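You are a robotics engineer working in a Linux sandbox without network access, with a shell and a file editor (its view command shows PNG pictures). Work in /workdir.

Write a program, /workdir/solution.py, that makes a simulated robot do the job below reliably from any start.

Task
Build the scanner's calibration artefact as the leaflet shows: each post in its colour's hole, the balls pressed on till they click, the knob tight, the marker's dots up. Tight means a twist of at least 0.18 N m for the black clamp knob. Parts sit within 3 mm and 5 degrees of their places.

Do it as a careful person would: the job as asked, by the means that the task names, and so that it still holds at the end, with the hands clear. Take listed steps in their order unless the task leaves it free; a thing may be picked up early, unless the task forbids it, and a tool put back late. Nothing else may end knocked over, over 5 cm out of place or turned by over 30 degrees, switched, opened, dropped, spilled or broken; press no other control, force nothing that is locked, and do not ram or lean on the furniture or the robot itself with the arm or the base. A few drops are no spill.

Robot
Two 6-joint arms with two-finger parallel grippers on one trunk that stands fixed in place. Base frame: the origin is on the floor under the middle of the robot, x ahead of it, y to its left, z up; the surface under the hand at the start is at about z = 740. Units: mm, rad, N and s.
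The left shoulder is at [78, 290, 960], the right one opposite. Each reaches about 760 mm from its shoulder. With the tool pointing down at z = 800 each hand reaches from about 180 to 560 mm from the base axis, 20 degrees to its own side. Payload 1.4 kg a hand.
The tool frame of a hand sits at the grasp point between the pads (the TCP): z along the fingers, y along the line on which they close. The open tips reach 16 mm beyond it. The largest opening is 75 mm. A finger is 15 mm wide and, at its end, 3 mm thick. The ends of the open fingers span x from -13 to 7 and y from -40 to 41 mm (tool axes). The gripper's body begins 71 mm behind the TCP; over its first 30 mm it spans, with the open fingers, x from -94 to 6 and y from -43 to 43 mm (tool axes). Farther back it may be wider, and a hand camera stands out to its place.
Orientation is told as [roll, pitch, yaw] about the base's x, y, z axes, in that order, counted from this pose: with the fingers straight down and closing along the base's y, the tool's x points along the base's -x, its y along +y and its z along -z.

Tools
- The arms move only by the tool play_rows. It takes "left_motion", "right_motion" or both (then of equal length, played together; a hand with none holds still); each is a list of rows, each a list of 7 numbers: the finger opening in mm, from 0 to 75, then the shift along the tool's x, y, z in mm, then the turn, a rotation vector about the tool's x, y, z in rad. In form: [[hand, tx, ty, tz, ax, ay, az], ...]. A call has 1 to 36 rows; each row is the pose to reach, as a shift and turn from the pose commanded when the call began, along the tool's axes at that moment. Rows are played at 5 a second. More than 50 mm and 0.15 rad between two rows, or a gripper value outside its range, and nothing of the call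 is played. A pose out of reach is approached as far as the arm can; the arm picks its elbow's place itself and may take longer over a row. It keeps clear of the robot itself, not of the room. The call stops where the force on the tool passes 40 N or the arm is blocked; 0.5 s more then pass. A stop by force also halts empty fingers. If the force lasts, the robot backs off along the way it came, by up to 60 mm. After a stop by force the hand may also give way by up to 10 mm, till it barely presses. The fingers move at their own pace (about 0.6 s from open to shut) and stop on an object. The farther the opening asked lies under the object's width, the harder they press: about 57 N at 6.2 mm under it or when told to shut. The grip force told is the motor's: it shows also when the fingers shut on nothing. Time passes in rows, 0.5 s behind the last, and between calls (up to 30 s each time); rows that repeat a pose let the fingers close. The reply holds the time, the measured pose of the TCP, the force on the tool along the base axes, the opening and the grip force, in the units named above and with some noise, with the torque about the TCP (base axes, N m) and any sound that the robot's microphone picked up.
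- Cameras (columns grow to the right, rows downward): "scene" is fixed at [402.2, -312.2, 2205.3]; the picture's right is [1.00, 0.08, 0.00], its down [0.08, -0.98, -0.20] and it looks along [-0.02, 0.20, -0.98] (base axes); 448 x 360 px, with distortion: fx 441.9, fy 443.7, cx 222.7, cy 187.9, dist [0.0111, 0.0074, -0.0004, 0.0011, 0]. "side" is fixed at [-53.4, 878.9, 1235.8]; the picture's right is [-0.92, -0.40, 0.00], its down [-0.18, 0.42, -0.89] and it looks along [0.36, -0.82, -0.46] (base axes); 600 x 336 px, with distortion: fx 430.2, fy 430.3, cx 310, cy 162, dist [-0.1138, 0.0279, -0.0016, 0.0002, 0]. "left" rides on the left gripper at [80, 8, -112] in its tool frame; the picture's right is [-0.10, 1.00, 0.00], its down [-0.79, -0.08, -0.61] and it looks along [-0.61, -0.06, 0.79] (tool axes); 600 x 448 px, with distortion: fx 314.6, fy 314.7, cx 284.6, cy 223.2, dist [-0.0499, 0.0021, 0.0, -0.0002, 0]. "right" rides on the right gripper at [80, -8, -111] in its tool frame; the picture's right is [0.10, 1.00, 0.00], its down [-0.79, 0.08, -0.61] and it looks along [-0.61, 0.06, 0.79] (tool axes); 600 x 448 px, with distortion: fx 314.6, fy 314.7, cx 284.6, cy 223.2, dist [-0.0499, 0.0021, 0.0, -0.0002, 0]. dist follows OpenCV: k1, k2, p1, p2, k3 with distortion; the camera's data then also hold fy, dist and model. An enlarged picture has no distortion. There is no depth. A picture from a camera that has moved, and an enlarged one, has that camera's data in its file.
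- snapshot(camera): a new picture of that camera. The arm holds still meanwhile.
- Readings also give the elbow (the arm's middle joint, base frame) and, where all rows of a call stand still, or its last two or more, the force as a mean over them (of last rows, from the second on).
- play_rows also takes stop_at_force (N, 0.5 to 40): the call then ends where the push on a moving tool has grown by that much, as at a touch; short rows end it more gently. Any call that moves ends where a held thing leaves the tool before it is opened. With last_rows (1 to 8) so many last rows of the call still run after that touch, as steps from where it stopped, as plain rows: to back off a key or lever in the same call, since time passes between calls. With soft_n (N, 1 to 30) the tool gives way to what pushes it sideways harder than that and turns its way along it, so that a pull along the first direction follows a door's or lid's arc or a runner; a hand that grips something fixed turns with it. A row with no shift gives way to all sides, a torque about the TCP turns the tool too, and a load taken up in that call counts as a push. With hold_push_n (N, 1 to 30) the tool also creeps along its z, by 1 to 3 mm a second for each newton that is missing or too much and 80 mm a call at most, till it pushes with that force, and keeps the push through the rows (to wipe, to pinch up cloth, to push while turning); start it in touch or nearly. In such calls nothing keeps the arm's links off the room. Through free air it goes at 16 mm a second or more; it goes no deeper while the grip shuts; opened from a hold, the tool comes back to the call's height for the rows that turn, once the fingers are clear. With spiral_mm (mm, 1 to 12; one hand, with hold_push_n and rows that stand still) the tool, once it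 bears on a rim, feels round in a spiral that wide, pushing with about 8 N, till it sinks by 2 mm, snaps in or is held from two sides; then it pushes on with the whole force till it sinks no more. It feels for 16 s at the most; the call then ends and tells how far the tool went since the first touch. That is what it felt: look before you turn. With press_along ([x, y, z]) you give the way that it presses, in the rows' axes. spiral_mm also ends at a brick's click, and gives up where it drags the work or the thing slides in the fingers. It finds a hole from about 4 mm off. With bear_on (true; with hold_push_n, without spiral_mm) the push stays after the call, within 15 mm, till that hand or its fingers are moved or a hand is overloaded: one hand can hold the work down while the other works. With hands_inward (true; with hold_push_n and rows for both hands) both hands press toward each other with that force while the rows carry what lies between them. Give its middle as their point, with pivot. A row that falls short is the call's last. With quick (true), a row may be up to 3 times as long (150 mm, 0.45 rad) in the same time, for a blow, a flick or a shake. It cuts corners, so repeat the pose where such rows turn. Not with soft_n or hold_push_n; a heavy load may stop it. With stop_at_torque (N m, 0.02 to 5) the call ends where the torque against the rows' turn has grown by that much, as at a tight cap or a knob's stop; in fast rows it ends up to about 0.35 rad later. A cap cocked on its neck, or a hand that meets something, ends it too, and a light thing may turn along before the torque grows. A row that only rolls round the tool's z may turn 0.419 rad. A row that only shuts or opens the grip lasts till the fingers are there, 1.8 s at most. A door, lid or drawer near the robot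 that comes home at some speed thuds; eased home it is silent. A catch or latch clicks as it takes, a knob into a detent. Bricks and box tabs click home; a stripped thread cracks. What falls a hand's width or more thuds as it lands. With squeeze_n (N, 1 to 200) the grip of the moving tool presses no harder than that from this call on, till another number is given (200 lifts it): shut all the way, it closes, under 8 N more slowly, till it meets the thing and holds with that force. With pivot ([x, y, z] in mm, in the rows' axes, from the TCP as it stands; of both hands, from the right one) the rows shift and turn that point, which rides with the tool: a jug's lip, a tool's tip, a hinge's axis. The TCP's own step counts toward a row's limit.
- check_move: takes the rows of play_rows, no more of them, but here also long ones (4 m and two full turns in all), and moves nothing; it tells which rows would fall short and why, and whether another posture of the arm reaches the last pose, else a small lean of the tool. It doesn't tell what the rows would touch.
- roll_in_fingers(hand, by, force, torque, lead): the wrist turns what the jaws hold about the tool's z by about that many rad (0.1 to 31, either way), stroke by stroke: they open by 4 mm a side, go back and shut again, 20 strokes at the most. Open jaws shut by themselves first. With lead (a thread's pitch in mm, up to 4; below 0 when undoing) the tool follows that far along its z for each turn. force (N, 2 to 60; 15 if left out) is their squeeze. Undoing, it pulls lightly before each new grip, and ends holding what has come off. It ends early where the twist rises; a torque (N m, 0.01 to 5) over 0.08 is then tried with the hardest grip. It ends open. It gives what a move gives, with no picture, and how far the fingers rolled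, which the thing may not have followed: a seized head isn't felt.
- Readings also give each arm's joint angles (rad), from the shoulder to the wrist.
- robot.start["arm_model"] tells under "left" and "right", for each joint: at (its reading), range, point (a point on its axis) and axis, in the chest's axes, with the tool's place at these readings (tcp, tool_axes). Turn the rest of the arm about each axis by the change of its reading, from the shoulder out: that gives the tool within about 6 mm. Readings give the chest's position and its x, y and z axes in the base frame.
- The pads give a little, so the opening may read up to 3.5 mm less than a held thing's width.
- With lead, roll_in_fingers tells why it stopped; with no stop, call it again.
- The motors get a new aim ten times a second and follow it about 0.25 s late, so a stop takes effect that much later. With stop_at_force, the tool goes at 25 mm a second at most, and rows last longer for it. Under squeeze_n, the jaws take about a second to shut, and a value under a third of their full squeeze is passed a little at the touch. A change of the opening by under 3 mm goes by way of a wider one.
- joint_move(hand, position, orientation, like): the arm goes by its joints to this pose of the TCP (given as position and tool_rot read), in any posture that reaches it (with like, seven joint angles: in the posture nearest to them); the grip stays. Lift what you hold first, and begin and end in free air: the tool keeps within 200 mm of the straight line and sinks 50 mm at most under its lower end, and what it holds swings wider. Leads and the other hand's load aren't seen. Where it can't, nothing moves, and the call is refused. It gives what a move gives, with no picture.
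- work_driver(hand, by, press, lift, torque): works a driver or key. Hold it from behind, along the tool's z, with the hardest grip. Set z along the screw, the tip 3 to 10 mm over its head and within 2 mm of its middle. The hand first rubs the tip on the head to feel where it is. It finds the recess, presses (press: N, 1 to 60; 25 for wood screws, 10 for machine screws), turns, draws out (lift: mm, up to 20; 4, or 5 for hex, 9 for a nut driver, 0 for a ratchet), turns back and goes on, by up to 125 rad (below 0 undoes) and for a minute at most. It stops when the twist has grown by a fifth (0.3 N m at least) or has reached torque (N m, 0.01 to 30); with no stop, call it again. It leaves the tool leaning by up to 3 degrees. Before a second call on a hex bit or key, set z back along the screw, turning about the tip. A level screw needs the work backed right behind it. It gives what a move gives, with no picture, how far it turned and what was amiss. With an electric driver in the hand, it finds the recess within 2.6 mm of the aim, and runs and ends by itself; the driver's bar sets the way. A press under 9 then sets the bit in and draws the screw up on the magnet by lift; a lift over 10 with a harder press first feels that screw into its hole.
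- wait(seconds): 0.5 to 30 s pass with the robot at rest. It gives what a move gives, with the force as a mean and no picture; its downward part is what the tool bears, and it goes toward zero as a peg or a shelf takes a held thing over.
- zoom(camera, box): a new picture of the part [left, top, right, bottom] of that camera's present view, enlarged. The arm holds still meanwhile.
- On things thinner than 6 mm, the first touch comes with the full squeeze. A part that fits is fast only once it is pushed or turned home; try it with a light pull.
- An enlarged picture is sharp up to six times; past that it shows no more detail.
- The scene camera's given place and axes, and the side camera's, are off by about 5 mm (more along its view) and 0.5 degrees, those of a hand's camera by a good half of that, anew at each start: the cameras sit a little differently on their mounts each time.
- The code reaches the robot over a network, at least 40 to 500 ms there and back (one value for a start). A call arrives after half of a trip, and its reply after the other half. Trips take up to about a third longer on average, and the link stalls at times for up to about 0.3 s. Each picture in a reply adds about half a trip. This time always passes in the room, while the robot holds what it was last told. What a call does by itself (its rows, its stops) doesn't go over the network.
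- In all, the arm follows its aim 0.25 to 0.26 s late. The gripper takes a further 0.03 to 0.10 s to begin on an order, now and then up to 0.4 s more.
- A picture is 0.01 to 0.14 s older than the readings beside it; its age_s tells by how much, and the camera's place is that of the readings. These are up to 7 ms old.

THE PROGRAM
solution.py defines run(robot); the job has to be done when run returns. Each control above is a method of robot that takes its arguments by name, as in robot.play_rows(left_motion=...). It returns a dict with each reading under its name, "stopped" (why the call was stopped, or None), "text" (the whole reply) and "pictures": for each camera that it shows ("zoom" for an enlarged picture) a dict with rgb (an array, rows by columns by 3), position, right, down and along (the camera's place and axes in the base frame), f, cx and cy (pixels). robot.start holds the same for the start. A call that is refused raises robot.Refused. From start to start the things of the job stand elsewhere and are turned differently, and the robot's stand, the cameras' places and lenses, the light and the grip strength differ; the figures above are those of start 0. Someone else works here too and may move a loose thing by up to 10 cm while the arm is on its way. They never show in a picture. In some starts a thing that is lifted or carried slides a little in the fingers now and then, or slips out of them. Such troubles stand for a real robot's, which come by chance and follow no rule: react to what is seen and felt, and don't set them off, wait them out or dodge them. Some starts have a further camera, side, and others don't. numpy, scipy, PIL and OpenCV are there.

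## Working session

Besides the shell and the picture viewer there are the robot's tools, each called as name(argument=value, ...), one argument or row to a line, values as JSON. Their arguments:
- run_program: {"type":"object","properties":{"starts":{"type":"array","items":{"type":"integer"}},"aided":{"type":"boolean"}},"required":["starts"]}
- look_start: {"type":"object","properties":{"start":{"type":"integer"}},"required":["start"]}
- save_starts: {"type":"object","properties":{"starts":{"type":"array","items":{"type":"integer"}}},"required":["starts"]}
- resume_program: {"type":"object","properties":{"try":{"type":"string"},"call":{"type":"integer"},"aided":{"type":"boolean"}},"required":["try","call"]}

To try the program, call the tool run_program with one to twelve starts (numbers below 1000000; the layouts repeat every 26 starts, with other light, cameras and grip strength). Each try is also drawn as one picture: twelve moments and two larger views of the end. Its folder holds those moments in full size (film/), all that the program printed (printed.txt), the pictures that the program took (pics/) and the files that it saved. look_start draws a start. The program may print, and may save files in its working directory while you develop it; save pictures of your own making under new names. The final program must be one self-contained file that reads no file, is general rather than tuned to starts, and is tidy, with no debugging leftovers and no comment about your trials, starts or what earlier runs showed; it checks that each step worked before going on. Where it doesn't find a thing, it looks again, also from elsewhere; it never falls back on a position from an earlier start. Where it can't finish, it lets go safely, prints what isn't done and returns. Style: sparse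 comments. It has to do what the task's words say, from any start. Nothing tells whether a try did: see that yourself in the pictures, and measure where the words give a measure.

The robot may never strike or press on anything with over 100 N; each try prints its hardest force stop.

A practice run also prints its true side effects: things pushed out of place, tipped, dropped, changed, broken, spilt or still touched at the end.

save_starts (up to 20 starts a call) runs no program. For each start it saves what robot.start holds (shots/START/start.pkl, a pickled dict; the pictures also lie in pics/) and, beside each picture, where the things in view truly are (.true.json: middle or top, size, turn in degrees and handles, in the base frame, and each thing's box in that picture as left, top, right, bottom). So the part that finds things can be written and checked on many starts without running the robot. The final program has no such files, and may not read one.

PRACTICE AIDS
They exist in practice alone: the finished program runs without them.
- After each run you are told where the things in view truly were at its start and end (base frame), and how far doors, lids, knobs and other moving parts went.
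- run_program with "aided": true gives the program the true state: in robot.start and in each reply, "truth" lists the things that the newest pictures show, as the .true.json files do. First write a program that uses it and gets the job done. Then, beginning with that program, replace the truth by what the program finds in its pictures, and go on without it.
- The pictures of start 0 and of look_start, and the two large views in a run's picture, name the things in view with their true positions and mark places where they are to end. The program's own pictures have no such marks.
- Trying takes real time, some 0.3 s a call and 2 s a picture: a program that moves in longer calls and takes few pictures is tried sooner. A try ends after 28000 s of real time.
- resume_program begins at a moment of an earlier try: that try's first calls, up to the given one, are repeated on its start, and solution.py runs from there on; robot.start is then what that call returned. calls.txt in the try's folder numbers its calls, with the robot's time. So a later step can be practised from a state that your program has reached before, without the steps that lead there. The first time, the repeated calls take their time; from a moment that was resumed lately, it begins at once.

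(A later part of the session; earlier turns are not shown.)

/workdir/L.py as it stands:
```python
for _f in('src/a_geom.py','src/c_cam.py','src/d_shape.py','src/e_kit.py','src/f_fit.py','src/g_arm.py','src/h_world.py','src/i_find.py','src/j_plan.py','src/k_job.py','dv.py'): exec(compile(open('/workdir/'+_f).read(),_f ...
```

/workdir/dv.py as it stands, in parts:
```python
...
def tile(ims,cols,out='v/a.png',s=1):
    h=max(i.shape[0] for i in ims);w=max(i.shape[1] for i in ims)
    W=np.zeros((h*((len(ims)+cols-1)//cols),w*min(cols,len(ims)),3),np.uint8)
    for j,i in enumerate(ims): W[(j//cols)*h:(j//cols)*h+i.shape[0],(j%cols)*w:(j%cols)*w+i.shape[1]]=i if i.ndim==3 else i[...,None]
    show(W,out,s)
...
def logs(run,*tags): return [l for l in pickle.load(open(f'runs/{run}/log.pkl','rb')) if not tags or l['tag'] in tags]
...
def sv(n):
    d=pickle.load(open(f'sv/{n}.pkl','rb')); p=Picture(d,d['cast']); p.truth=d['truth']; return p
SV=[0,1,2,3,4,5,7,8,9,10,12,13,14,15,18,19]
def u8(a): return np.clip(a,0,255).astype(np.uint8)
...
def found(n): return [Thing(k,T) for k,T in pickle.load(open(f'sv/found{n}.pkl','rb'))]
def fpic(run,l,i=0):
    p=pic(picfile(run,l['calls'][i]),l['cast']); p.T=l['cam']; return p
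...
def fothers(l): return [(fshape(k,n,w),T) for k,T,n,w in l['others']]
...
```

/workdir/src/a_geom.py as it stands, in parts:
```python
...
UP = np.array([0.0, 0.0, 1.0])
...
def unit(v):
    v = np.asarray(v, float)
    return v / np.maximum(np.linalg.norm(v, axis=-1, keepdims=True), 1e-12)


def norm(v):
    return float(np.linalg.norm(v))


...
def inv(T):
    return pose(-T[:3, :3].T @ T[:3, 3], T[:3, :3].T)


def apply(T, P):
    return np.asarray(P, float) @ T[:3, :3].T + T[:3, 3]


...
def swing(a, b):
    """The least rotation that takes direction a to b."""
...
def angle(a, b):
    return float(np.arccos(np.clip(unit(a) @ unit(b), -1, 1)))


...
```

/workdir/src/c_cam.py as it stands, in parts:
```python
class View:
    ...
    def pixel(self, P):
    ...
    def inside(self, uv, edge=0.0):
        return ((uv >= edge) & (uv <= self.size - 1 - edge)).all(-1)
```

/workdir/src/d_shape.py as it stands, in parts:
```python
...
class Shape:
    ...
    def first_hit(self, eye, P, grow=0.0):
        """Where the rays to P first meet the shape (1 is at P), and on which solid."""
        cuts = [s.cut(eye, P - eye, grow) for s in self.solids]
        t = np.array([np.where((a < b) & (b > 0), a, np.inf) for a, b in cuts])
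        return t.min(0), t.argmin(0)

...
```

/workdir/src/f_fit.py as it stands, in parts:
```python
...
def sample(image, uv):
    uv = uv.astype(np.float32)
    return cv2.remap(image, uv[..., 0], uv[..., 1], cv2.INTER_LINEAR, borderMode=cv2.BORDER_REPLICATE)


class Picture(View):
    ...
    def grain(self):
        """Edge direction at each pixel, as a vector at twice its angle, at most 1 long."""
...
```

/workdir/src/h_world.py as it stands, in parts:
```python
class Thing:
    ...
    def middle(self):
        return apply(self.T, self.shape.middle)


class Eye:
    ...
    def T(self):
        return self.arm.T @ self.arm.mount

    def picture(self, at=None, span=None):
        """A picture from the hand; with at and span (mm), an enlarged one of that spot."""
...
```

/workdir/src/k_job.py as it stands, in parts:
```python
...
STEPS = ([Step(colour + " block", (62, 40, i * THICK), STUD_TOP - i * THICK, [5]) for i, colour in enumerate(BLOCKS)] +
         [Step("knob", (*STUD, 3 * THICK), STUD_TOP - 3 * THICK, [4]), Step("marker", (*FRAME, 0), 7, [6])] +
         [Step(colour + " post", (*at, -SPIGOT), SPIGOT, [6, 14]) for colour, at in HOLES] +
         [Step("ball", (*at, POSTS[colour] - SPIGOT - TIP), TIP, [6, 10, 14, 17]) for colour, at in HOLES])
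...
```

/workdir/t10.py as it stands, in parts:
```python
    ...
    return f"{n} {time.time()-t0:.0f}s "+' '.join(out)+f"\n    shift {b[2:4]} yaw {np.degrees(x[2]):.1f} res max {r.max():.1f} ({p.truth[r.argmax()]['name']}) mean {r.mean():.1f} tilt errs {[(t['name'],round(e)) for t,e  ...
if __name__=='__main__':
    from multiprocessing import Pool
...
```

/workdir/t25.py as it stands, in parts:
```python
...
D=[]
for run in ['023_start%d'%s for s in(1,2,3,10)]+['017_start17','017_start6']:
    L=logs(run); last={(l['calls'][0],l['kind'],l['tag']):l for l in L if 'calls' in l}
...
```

View /workdir/v/a.png

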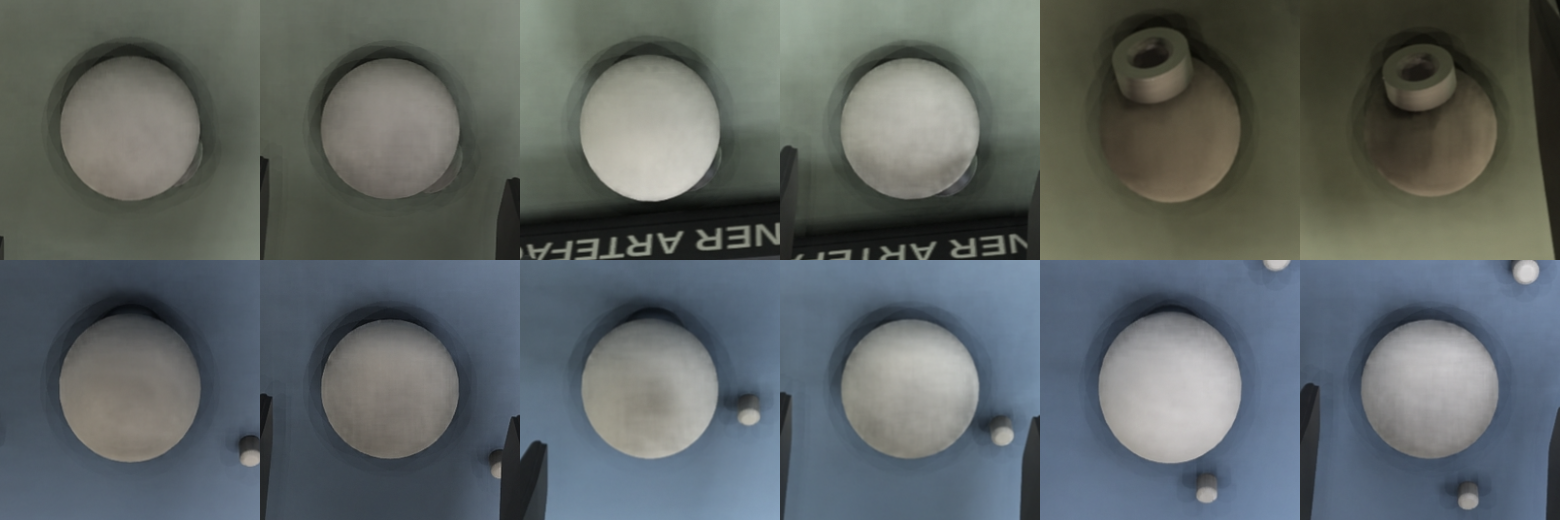

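```bash
cd /workdir && cat > t27.py <<'EOF'
exec(open('L.py').read())
ims=[];up=[]
for n in (1,2,3,9,10):
    p=sv(n); F=found(n); k=0
    for t in p.truth:
        if t['name']=='reference ball':
            b=min((f for f in F if f.kind=='ball'),key=lambda f:norm(f.middle[:2]-t['centre'][:2]))
            uv=p.pixel(apply(inv(p.T),b.middle)); im=cv2.resize(cv2.getRectSubPix(u8(p.rgb),(64,64),tuple(map(float,uv))),(256,256),interpolation=cv2.INTER_CUBIC)
            if t['tilt']>10: ims.append(im); print(n,t,p.f[0]/norm(b.middle-p.T[:3,3]),np.degrees(angle(p.T[:3,3]-b.middle,UP)))
            elif k<1: up.append(im); k+=1
tile(ims+up,5)
EOF
python3 t27.py
```

```text
1 {'name': 'reference ball', 'centre': [530.0, -158.0, 755.0], 'size': [31.0, 32.0, 36.0], 'yaw': 59.0, 'tilt': 67, 'foot_top_z': [734.0, 776.0], 'box': [108, 235, 135, 256]} 1.021288543753699 15.947506945479166
2 {'name': 'reference ball', 'centre': [463.0, -99.0, 754.0], 'size': [31.0, 32.0, 36.0], 'yaw': -26.0, 'tilt': 66, 'foot_top_z': [728.0, 779.0]} 1.0081777974638884 17.651125654255612
3 {'name': 'reference ball', 'centre': [370.0, -166.0, 755.0], 'size': [31.0, 32.0, 36.0], 'yaw': -44.0, 'tilt': 110, 'foot_top_z': [730.0, 780.0], 'box': [-43, 122, -22, 148]} 0.9804228848447054 11.32741771314647
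9 {'name': 'reference ball', 'centre': [314.0, -466.0, 754.0], 'size': [31.0, 32.0, 36.0], 'yaw': -27.0, 'tilt': 67, 'foot_top_z': [731.0, 778.0]} 0.951690170512575 19.532341715558736
10 {'name': 'reference ball', 'centre': [262.0, -199.0, 755.0], 'size': [31.0, 32.0, 36.0], 'yaw': 20.0, 'tilt': 90, 'foot_top_z': [733.0, 777.0], 'box': [-38, -14, -2, 31]} 0.9998035444100931 20.07906417040859
```

View /workdir/v/a.png

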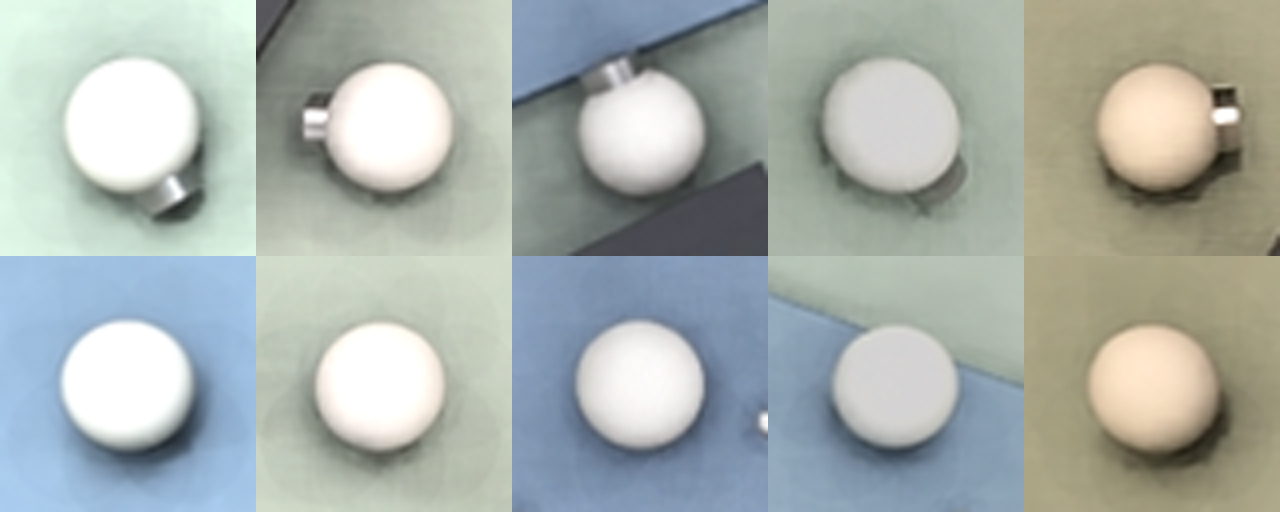

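```bash
cd /workdir && cat v/t10.txt; cat > t28.py <<'EOF'
exec(open('L.py').read())
DEVSTEPS=STEPS
import time
def spiral(n):
    z=np.linspace(-1,1,n); a=2.39996*np.arange(n)
    return np.c_[np.sqrt(1-z*z)*np.cos(a),np.sqrt(1-z*z)*np.sin(a),z]
def collar_scores(picture,centre,others,D,BASE=0.25,CUE=0.0):
    """centre, D in camera axes"""
    scale=picture.f[0]/norm(centre); sight=unit(centre)
    D=D[:,None]; u=unit(np.cross(D,sight+1e-4)); v=np.cross(D,u)
    a=np.linspace(0,2*np.pi,32,endpoint=False)[:,None]
    out=np.cos(a)*u+np.sin(a)*v
    rim=20*D+8*out; t_rim=np.cross(D,out)
    ok_rim=((out@sight)<0)|((D@sight)<0)
    h=np.array([15.,16.3,17.6,18.9]*2)[:,None]; s=np.repeat([-1,1],4)[:,None]
    side=h*D+8*s*u
    P=np.concatenate([rim,side],1); t=np.concatenate([t_rim,np.broadcast_to(D,side.shape)],1)
    ok=np.concatenate([ok_rim,np.ones(side.shape[:2],bool)],1)
    depth=P@sight; lateral=np.linalg.norm(P-depth[...,None]*sight,axis=-1)
    ok&=(depth<0)&(np.abs(lateral-16)>0.7)|(lateral>17)
    P=P+centre; uv=picture.pixel(P); d=(picture.pixel(P+t)-uv)/scale; L=np.linalg.norm(d,axis=-1); d=unit(d)
    ok&=picture.inside(uv,2)
    for other,S in others:
        back=inv(S); ok&=(other.first_hit(back[:3,3],apply(back,P.reshape(-1,3)),0.8)[0]>0.99).reshape(ok.shape)
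    g=sample(cv2.GaussianBlur(picture.grain(),(0,0),0.45*scale),uv)
    e=-(g[...,0]*(d[...,0]**2-d[...,1]**2)+g[...,1]*2*d[...,0]*d[...,1])
    w=L*ok*np.r_[np.full(32,1.57),np.full(8,1.3*SIDEW)]
    return ((e-BASE)*w).sum(1),w.sum(1)
SIDEW=2
D=spiral(3000); D=D[D[:,2]<0.75]
if __name__=='__main__':
  for n in SV:
    p=sv(n); F=found(n); cam=inv(p.T); out=[]
    for t in p.truth:
        if t['name']=='reference ball':
            b=min((f for f in F if f.kind=='ball'),key=lambda f:norm(f.middle[:2]-t['centre'][:2]))
            s,w=collar_scores(p,apply(cam,b.middle),[],D@cam[:3,:3].T); i=s.argmax()
            out.append(('L%d:'%t['tilt'] if t['tilt']>10 else '')+'%.1f@%d/%d'%(s[i],np.degrees(np.arccos(-D[i,2])),np.degrees(np.arctan2(D[i,1],D[i,0]))))
    print(n,*out)
EOF
python3 t28.py
```

```text
0 40s lea 47(27) bei 63(27) blu 75(0) bas 81(17) gre 52(21) ora 66(19) gre 73(20) kno 64(8) mar 49(6) red 58/54(34) yel 66/65(7) blu 52(4) bal 77/74/50/45/42(15)
    shift [ 6.8 -3.7] yaw -0.2 res max 1.9 (reference ball) mean 0.9 tilt errs []
1 42s lea 51(30) bei 63(0) blu 79(40) bas 71(23) gre 61(25) ora 82(26) gre 80(23) kno 54(12) mar 77(16) red 55/54(17) yel 70/62(10) blu 28(6) bal 73/51/50/49/43(22)
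    shift [-9.51  2.33] yaw -0.4 res max 5.3 (reference ball) mean 2.2 tilt errs [('medium step block', -4), ('reference ball', -67)]
0 10.2@40/-72 11.0@38/-67 9.8@57/-54 10.0@43/-56 10.0@42/-76
1 11.9@24/66 10.6@89/66 L67:13.4@83/17 13.4@28/81 14.1@94/79
2 11.1@42/-129 11.6@100/-141 11.4@36/-135 L66:10.3@36/-115 11.3@37/-127
3 9.7@28/101 9.9@28/101 10.4@28/101 L110:9.8@103/-110 7.9@37/62
4 9.4@31/64 10.7@26/73 11.7@27/61 10.6@27/28 11.2@97/50
5 10.5@32/-53 9.6@45/-41 9.9@39/-79 10.3@41/-52 9.9@45/-61
7 9.7@35/-70 9.5@48/-58 10.4@41/-32 9.5@52/-60 10.2@43/-24
8 7.9@42/-44 8.1@28/81 9.6@35/34 9.5@34/26 9.5@27/8
9 11.3@32/-138 9.8@34/-142 13.0@100/-161 11.0@34/-142 L67:12.6@87/-166
10 11.7@89/58 13.1@31/64 10.7@35/67 L90:10.9@72/22 10.4@25/-31
12 10.8@44/-114 11.0@41/-104 11.2@36/-115 11.4@38/-120 11.8@34/-110
13 11.7@34/59 10.9@28/48 11.1@34/59 10.1@37/62 11.8@95/55
14 11.1@22/58 10.1@28/48 10.8@90/126 11.4@35/99 11.2@22/110
15 9.7@33/91 10.4@28/101 10.8@24/118 10.3@27/113 10.2@30/76
18 8.6@38/-35 8.1@41/-32 10.2@30/24 9.9@37/-42 7.4@50/29
19 10.3@26/93 9.7@38/82 10.6@26/126 10.1@31/116 10.3@39/110
```

```bash
cd /workdir && cat v/t10.txt | tail -n +5; cat > t29.py <<'EOF'
exec(open('L.py').read())
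DEVSTEPS=STEPS
def polar(p,centre):
    a=np.linspace(0,2*np.pi,120,endpoint=False); r=np.arange(10,27,0.5)
    u,v=swing(UP,centre).T[:2]
    P=centre+r[:,None,None]*(np.cos(a)[:,None]*u+np.sin(a)[:,None]*v)
    return sample(p.rgb.astype(np.float32),p.pixel(P))
ims=[];up=[]
for n in (1,2,3,9,10):
    p=sv(n); F=found(n); k=0
    for t in p.truth:
        if t['name']=='reference ball':
            b=min((f for f in F if f.kind=='ball'),key=lambda f:norm(f.middle[:2]-t['centre'][:2]))
            im=cv2.resize(u8(polar(p,apply(inv(p.T),b.middle))),None,fx=3,fy=3)
            if t['tilt']>10: ims.append(im)
            elif k<3: up.append(im); k+=1
rows=[]
for i in range(5): rows+=[ims[i]]+up[3*i:3*i+3]
for run,calls in (('023_start1',(85,87)),('023_start2',(39,41)),('023_start10',(75,77))):
    L=logs(run)
    for c in calls:
        l=[l for l in L if l.get('calls',[0])[0]==c][-1]; p=fpic(run,l)
        rows.append(cv2.resize(u8(1.6*polar(p,apply(l['X'],[0,0,20]))),None,fx=3,fy=3))
for run in ('023_start1','023_start2','023_start3'):
    L=logs(run)
    for t in [l for l in L if l['tag']=='true' and l['t']['name']=='reference ball' and l['t']['tilt']<10][-2:]:
        l=[l for l in L if l.get('calls',[0])[0]==t['call']][-1]; p=fpic(run,l)
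        rows.append(cv2.resize(u8(1.6*polar(p,apply(l['X'],[0,0,20]))),None,fx=3,fy=3))
tile([np.pad(r,((2,2),(2,2),(0,0))) for r in rows],4)
EOF
python3 t29.py
```

```text
2 36s lea 57(0) bei 36(0) blu 55(0) bas 69(21) gre 50(21) ora 70(31) gre 75(21) kno 66(29) mar 57(14) red 54/51(23) yel 62/61(7) blu 45(12) bal 68/45/44/43/43(12)
    shift [-2.49 -2.13] yaw -0.4 res max 3.4 (dot marker block) mean 1.8 tilt errs [('reference ball', -66)]
```

View /workdir/v/a.png

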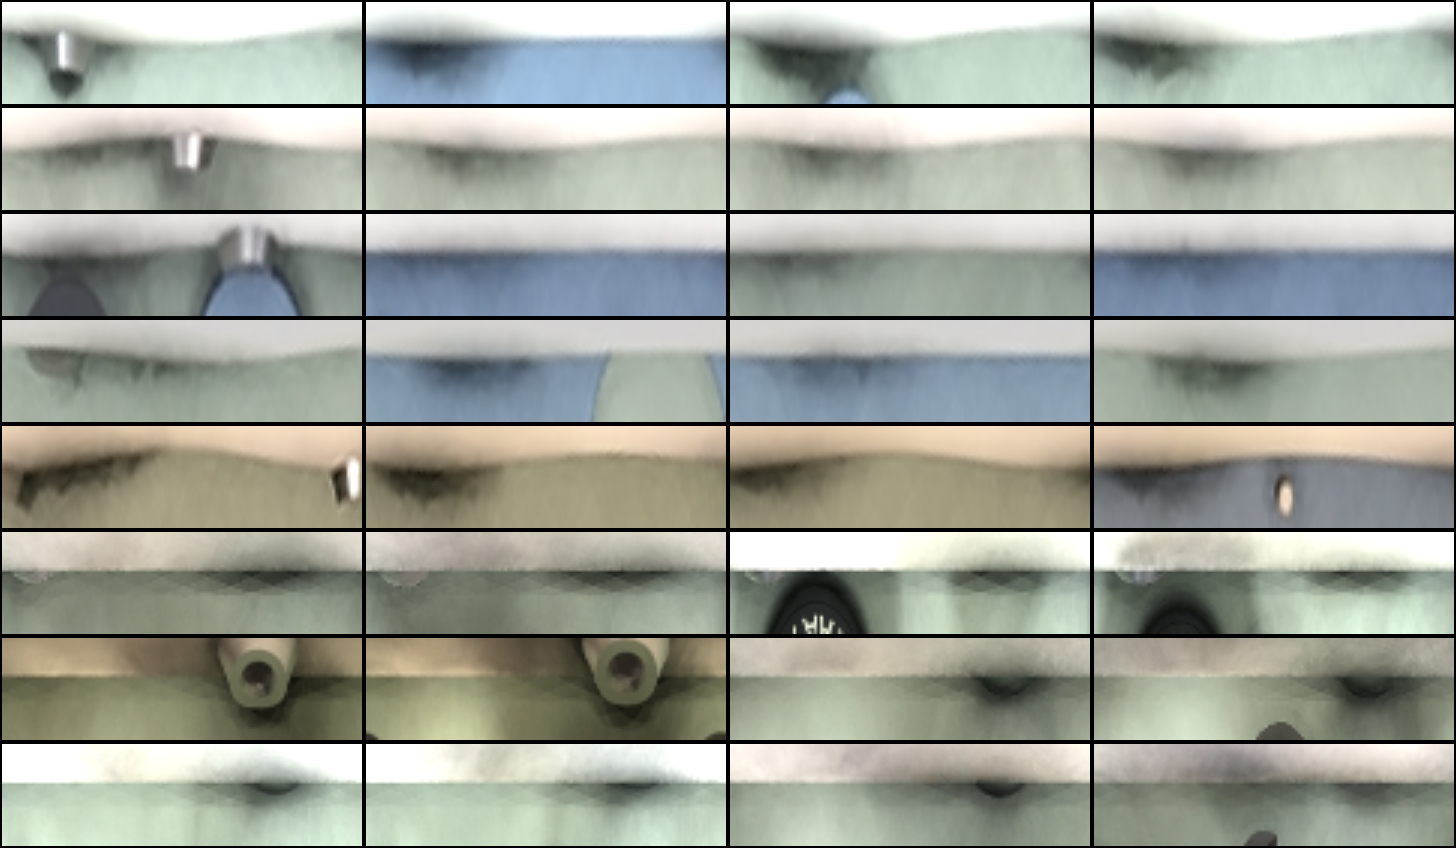

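```bash
cd /workdir && cat > t28.py <<'EOF'
exec(open('L.py').read())
DEVSTEPS=STEPS
import time
def spiral(n):
    z=np.linspace(-1,1,n); a=2.39996*np.arange(n)
    return np.c_[np.sqrt(1-z*z)*np.cos(a),np.sqrt(1-z*z)*np.sin(a),z]
def collar_scores(picture,centre,others,D,BASE=0.2,SIDEW=1.5,FL=2.0,VIV=3.0):
    """centre, D in camera axes"""
    scale=picture.f[0]/norm(centre); sight=unit(centre)
    D=D[:,None]; u=unit(np.cross(D,sight+1e-4)); v=np.cross(D,u)
    a=np.linspace(0,2*np.pi,32,endpoint=False)[:,None]
    out=np.cos(a)*u+np.sin(a)*v
    rim=20*D+8*out; t_rim=np.cross(D,out)
    ok_rim=((out@sight)<0)|((D@sight)<0)
    h=np.array([15.,16.3,17.6,18.9]*2)[:,None]; s=np.repeat([-1,1],4)[:,None]
    side=h*D+8*s*u
    P=np.concatenate([rim,side],1); t=np.concatenate([t_rim,np.broadcast_to(D,side.shape)],1)
    ok=np.concatenate([ok_rim,np.ones(side.shape[:2],bool)],1)
    depth=P@sight; lateral=np.linalg.norm(P-depth[...,None]*sight,axis=-1)
    m=0.3+2.5/scale
    ok&=(depth<0)&(lateral<16-m)|(lateral>16+m)
    P=P+centre; uv=picture.pixel(P); d=(picture.pixel(P+t)-uv)/scale; L=np.linalg.norm(d,axis=-1); d=unit(d)
    ok&=picture.inside(uv,2)
    for other,S in others:
        back=inv(S); ok&=(other.first_hit(back[:3,3],apply(back,P.reshape(-1,3)),0.8)[0]>0.99).reshape(ok.shape)
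    n=d[...,::-1]*[1,-1]
    im=picture.vivid
    def slope(k): 
        A,B=sample(im,uv+(k+1)*n),sample(im,uv+(k-1)*n)
        return np.sqrt(((A-B)**2).mean(-1))/2/(FL*(1+0.012*(A+B).mean(-1)/2))
    tol=max(1,0.5*scale)
    e=np.max([slope(k) for k in (-tol,0,tol)],0)
    bg=np.mean([slope(k) for k in (-tol-3,tol+3)],0)*BG
    e=np.maximum(e-bg,0); e=e/(1+e)
    w=L*ok*np.r_[np.full(32,1.57),np.full(8,1.3*SIDEW)]
    return ((e-BASE)*w).sum(1),w.sum(1)
BG=0.7
D=spiral(3000); D=D[D[:,2]<0.75]
def fmt(s,D):
    i=s.argmax(); return '%.1f@%d/%d'%(s[i],np.degrees(np.arccos(-D[i,2])),np.degrees(np.arctan2(D[i,1],D[i,0])))
if __name__=='__main__':
  for n in SV:
    p=sv(n); F=found(n); cam=inv(p.T); out=[]
    for t in p.truth:
        if t['name']=='reference ball':
            b=min((f for f in F if f.kind=='ball'),key=lambda f:norm(f.middle[:2]-t['centre'][:2]))
            s,w=collar_scores(p,apply(cam,b.middle),[],D@cam[:3,:3].T)
            out.append(('L%d:'%t['tilt'] if t['tilt']>10 else '')+fmt(s,D))
    print(n,*out)
  for run in ('023_start1','023_start2','023_start3','023_start10'):
    L=logs(run); out=[]
    for t in [l for l in L if l['tag']=='true' and l['t']['name']=='reference ball']:
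        l=[l for l in L if l.get('calls',[0])[0]==t['call']][-1]; p=fpic(run,l); cam=inv(p.T)
        s,w=collar_scores(p,apply(l['X'],[0,0,20]),fothers(l),D@cam[:3,:3].T)
        out.append(('L%d:'%t['t']['tilt'] if t['t']['tilt']>10 else '')+fmt(s,D))
    print(run,*out)
EOF
python3 t28.py
```

```text
0 9.4@101/-61 18.2@84/-72 10.4@95/-90 7.5@103/-66 17.9@89/-78
1 18.4@68/69 17.0@65/79 L67:17.6@80/47 21.7@70/92 22.1@67/82
2 10.0@60/-136 9.4@60/-136 9.2@82/-172 L66:17.4@74/-151 7.7@67/-140
3 5.6@107/77 10.8@79/84 5.5@86/88 L110:21.0@106/-108 5.8@69/84
4 14.1@70/72 12.9@74/70 11.4@69/64 9.8@71/67 14.9@64/71
5 17.3@75/-71 15.5@84/-84 23.0@101/173 16.5@86/-69 8.5@73/-66
7 15.5@80/-70 14.3@91/-75 8.7@98/-39 12.8@94/-97 4.2@72/2
8 5.0@65/-25 5.8@128/-21 7.1@117/-8 3.8@70/20 6.3@99/-64
9 9.1@81/-167 6.1@90/179 11.4@72/172 12.6@77/-133 L67:17.9@87/-166
10 17.3@62/68 21.2@74/70 11.3@78/64 L90:20.9@72/22 22.2@69/32
12 11.2@87/-114 12.1@77/-121 10.1@92/-113 8.7@67/-128 13.1@71/-122
13 16.0@72/55 11.2@75/53 15.6@78/56 10.5@88/51 16.4@114/-96
14 15.3@62/88 15.7@121/-95 16.2@68/122 15.5@70/125 15.5@71/100
15 13.5@78/96 11.6@78/76 16.2@69/97 12.7@80/79 16.3@69/97
18 6.9@66/-30 8.3@90/179 5.1@54/39 10.6@104/-175 6.6@120/-50
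19 5.2@98/130 8.8@89/98 9.3@84/97 11.2@77/81 9.3@85/105
023_start1 7.7@67/-22 8.3@49/53 16.6@120/-17 13.3@103/26 8.0@6/-64 8.2@63/-138 7.0@47/-46 7.0@4/-169 L67:8.1@30/-60 L67:8.2@8/-97
023_start2 9.7@2/137 8.3@40/65 L66:9.1@72/75 L66:8.8@67/114 8.9@0/0 9.0@4/-169 7.9@65/46 8.8@4/-169 8.2@4/-169 7.6@62/36
023_start3 8.6@52/-40 8.0@28/-68 8.6@60/53 8.0@23/-59 8.2@2/137 7.4@42/40 9.0@2/137 8.0@11/27
023_start10 11.5@102/-158 8.0@64/-13 9.1@126/100 8.7@129/91 7.1@18/148 8.0@7/-149 L90:25.3@80/111 L90:24.3@89/111
```

```bash
cd /workdir && cat > t30.py <<'EOF'
exec(open('L.py').read())
DEVSTEPS=STEPS
ims=[]
for run in ('017_start17','017_start6'):
    L=logs(run); seen=set()
    for l in L:
        if l.get('kind')=='ball' and l['calls'][0] not in seen:
            seen.add(l['calls'][0]); p=fpic(run,l); uv=p.pixel(apply(l['X'],[0,0,20])); r=int(30*p.f[0]/norm(l['X'][:3,3]))
            im=cv2.resize(cv2.getRectSubPix(p.rgb,(2*r,2*r),tuple(map(float,uv))),(190,190)); cv2.putText(im,l['tag'][:8]+str(l['calls'][0]),(2,185),0,.5,(255,0,0)); ims.append(im)
print(len(ims))
tile(ims[:32],8)
EOF
python3 t30.py; cat v/t10.txt | tail -n +7
```

```text
27
3 37s lea 38(23) bei 77(42) blu 61(29) bas 77(25) gre 78(31) ora 85(26) gre 68(18) kno 63(11) mar 68(7) red 50/45(11) yel 63/45(13) blu 28(12) bal 80/77/53/50/49(17)
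    shift [ 8.2  -1.53] yaw -0.1 res max 2.0 (reference ball) mean 0.9 tilt errs [('reference ball', -110)]
4 36s lea 37(0) bei 46(19) blu 57(0) bas 79(24) gre 44(18) ora 61(19) gre 61(22) kno 65(13) mar 65(9) red 51/42(18) yel 64/58(14) blu 28(10) bal 72/68/68/41/40(16)
    shift [-6.31 -4.9 ] yaw -0.4 res max 1.8 (large step block) mean 0.8 tilt errs [('large step block', -7), ('small step block', -3)]
5 37s lea 47(29) bei 58(25) blu 79(34) bas 82(25) gre 54(22) ora 67(24) gre 70(17) kno 68(17) mar 53(10) red 51/50(26) yel 59/58(7) blu 45(7) bal 81/52/51/46/46(13)
    shift [-13.26  -0.29] yaw 0.1 res max 1.8 (medium post) mean 1.0 tilt errs []
7 70s lea 53(29) bei 60(23) blu 63(19) bas 81(26) gre 48(18) ora 75(29) gre 71(21) kno 57(12) mar 44(11) red 50/48(21) yel 61/58(22) blu 50(19) bal 67/66/43/42/40(12)
    shift [-5.89  0.56] yaw 0.3 res max 1.3 (reference ball) mean 0.5 tilt errs [('small step block', 3)]
8 69s lea 55(0) bei 55(19) blu 64(0) bas 76(25) gre 57(24) ora 60(18) gre 80(23) kno 68(23) mar 60(6) red 50/48(11) yel 66/62(11) blu 23(10) bal 73/58/48/48/46(13)
    shift [-0.87  5.98] yaw -0.3 res max 1.7 (reference ball) mean 0.8 tilt errs [('dot marker block', 7)]
```

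View /workdir/v/a.png

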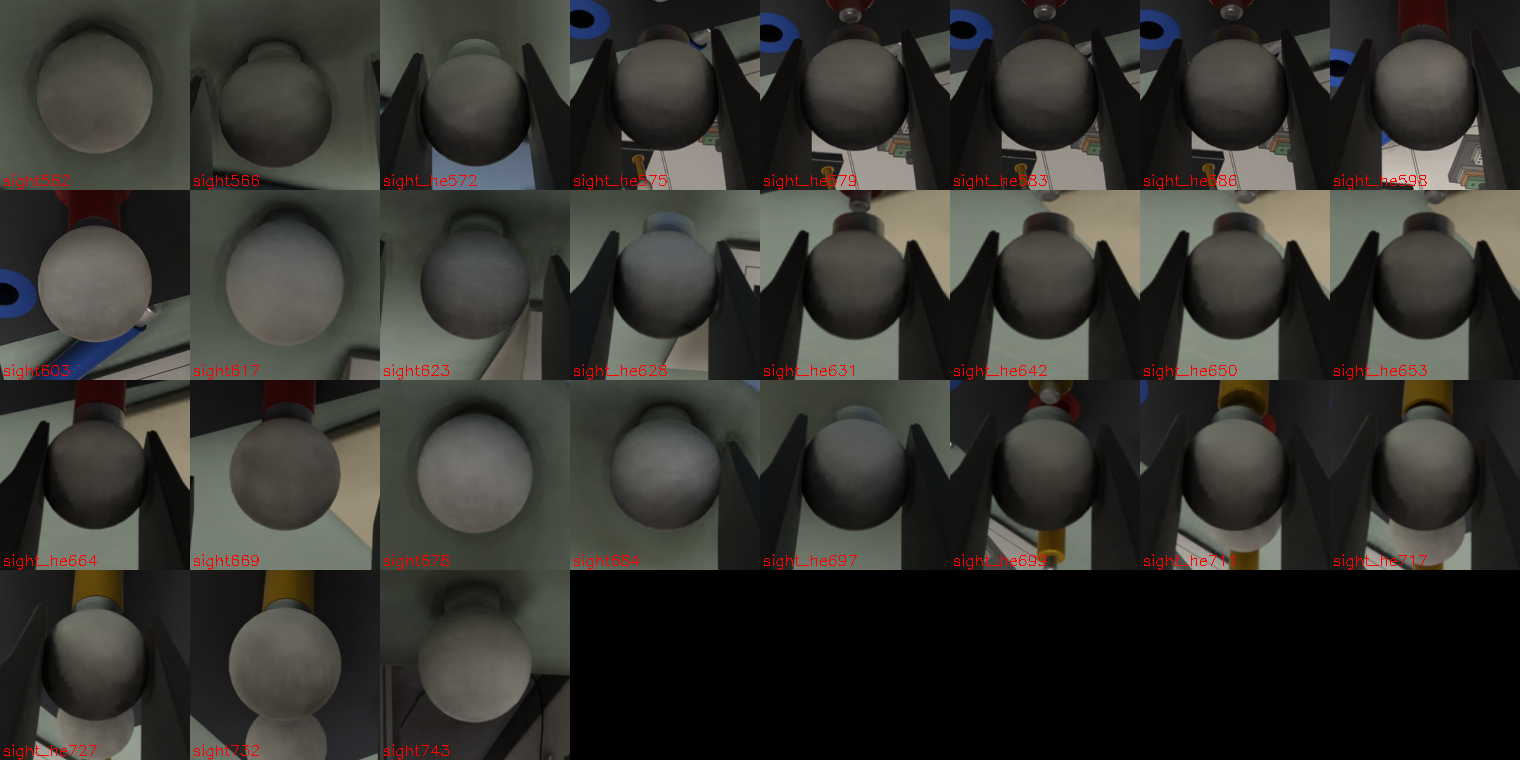

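```bash
cd /workdir && cat > t31.py <<'EOF'
exec(open('t28.py').read().split("if __name__")[0])
def oddness(picture,centre,others,D):
    scale=picture.f[0]/norm(centre); sight=unit(centre)
    u,v=swing(UP,centre).T[:2]
    a=np.linspace(0,2*np.pi,90,endpoint=False)[:,None]; ring=np.cos(a)*u+np.sin(a)*v
    r=np.arange(16.3+1.5/scale,21.6,0.7)
    P=(r[:,None,None]*ring)
    px=sample(picture.smooth,picture.pixel(centre+P))
    far=sample(picture.smooth,picture.pixel(centre+np.array([24.,27.])[:,None,None]*ring))
    bg=np.concatenate([np.roll(far,k,1) for k in (-10,-5,0,5,10)])
    L,B=np.log(px+8)[:,None],np.log(bg+8)[None]
    d=L-B; m=d.mean(-1)
    odd=np.hypot(np.linalg.norm(d-m[...,None],axis=-1)/(0.02+0.04*np.abs(m)),np.maximum(m,0)/0.08).min(1)
    odd=(odd**2/(odd**2+1)).ravel(); P=P.reshape(-1,3)
    ok=picture.inside(picture.pixel(centre+P))
    for other,S in others:
        back=inv(S); t=other.first_hit(back[:3,3],apply(back,P+centre),1.5)[0]; ok&=t>1+6/norm(centre)
    # in the collar's silhouette?
    c=D@sight; s=np.sqrt(1-c*c)+1e-6; e=(D-c[:,None]*sight)/s[:,None]; w=np.cross(e,sight)
    x,y=e@P.T,w@P.T
    inside=(np.abs(y)<8)&(x>0)&(x<20*s[:,None]+np.abs(c)[:,None]*np.sqrt(np.maximum(64-y*y,0)))
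    return inside@((odd-0.35)*ok)*0.7*1.33
if __name__=='__main__':
  for n in SV:
    p=sv(n); F=found(n); cam=inv(p.T); out=[]
    for t in p.truth:
        if t['name']=='reference ball':
            b=min((f for f in F if f.kind=='ball'),key=lambda f:norm(f.middle[:2]-t['centre'][:2]))
            s=oddness(p,apply(cam,b.middle),[(f.shape,cam@f.T) for f in F if f is not b and norm(f.middle-b.middle)<f.shape.reach+40],D@cam[:3,:3].T)
            out.append(('L%d:'%t['tilt'] if t['tilt']>10 else '')+fmt(s,D))
    print(n,*out)
  for run in ('023_start1','023_start2','023_start3','023_start10'):
    L=logs(run); out=[]
    for t in [l for l in L if l['tag']=='true' and l['t']['name']=='reference ball']:
        l=[l for l in L if l.get('calls',[0])[0]==t['call']][-1]; p=fpic(run,l); cam=inv(p.T)
        s=oddness(p,apply(l['X'],[0,0,20]),fothers(l),D@cam[:3,:3].T)
        out.append(('L%d:'%t['t']['tilt'] if t['t']['tilt']>10 else '')+fmt(s,D))
    print(run,*out)
EOF
python3 t31.py
```

```text
0 0.3@138/-37 2.3@28/-88 0.0@0/0 0.2@35/-50 0.8@31/-73
1 0.0@0/0 0.0@0/0 L67:9.0@110/55 0.0@124/65 0.0@0/0
2 0.0@0/0 0.0@0/0 0.0@0/0 L66:10.8@45/95 0.0@0/0
3 0.0@0/0 0.0@0/0 0.0@0/0 L110:17.2@100/-89 0.0@0/0
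4 0.0@0/0 0.0@0/0 0.0@0/0 0.0@0/0 0.0@0/0
5 5.8@30/-60 3.0@32/-53 2.0@128/-41 1.7@30/-60 1.2@33/-78
7 1.8@124/-32 1.6@134/-80 0.0@0/0 0.9@34/-90 0.0@0/0
8 0.0@0/0 0.0@0/0 0.0@0/0 0.7@37/-42 4.3@29/4
9 1.0@57/-42 0.0@0/0 0.0@0/0 0.0@0/0 L67:0.5@48/-103
10 10.2@37/9 1.2@136/32 1.4@126/48 L90:24.1@74/110 5.8@117/11
12 1.2@34/-110 1.4@26/-96 1.7@32/-85 0.8@134/-133 5.0@31/-105
13 1.4@127/3 3.6@23/130 1.6@126/15 0.8@128/63 7.4@93/-93
14 0.0@0/0 0.0@0/0 0.0@0/0 0.0@0/0 8.9@63/-21
15 0.0@0/0 1.9@122/90 2.1@47/-151 1.9@125/113 0.3@9/145
18 0.3@129/6 0.3@19/30 0.1@35/-37 1.0@129/6 0.0@0/0
19 0.0@0/0 0.0@0/0 0.0@0/0 0.0@0/0 0.0@0/0
023_start1 0.0@9/7 0.0@3/52 0.0@0/0 1.0@45/-41 0.2@113/-176 0.0@9/7 0.0@19/-1 0.0@22/5 L67:2.2@61/48 L67:7.0@61/48
023_start2 0.0@14/-17 0.0@3/52 L66:2.9@64/103 L66:7.1@64/103 0.0@16/22 0.0@16/22 0.0@11/27 0.0@14/35 0.0@12/-4 0.0@9/7
023_start3 0.0@9/7 0.0@3/52 0.0@11/27 0.0@3/52 0.0@10/-24 0.0@10/-24 0.0@16/-62 0.0@4/-32
023_start10 12.1@74/-99 0.2@6/-64 0.3@58/37 0.8@54/39 0.0@13/-37 0.0@4/-32 L90:4.2@4/-169 L90:8.5@98/110
```

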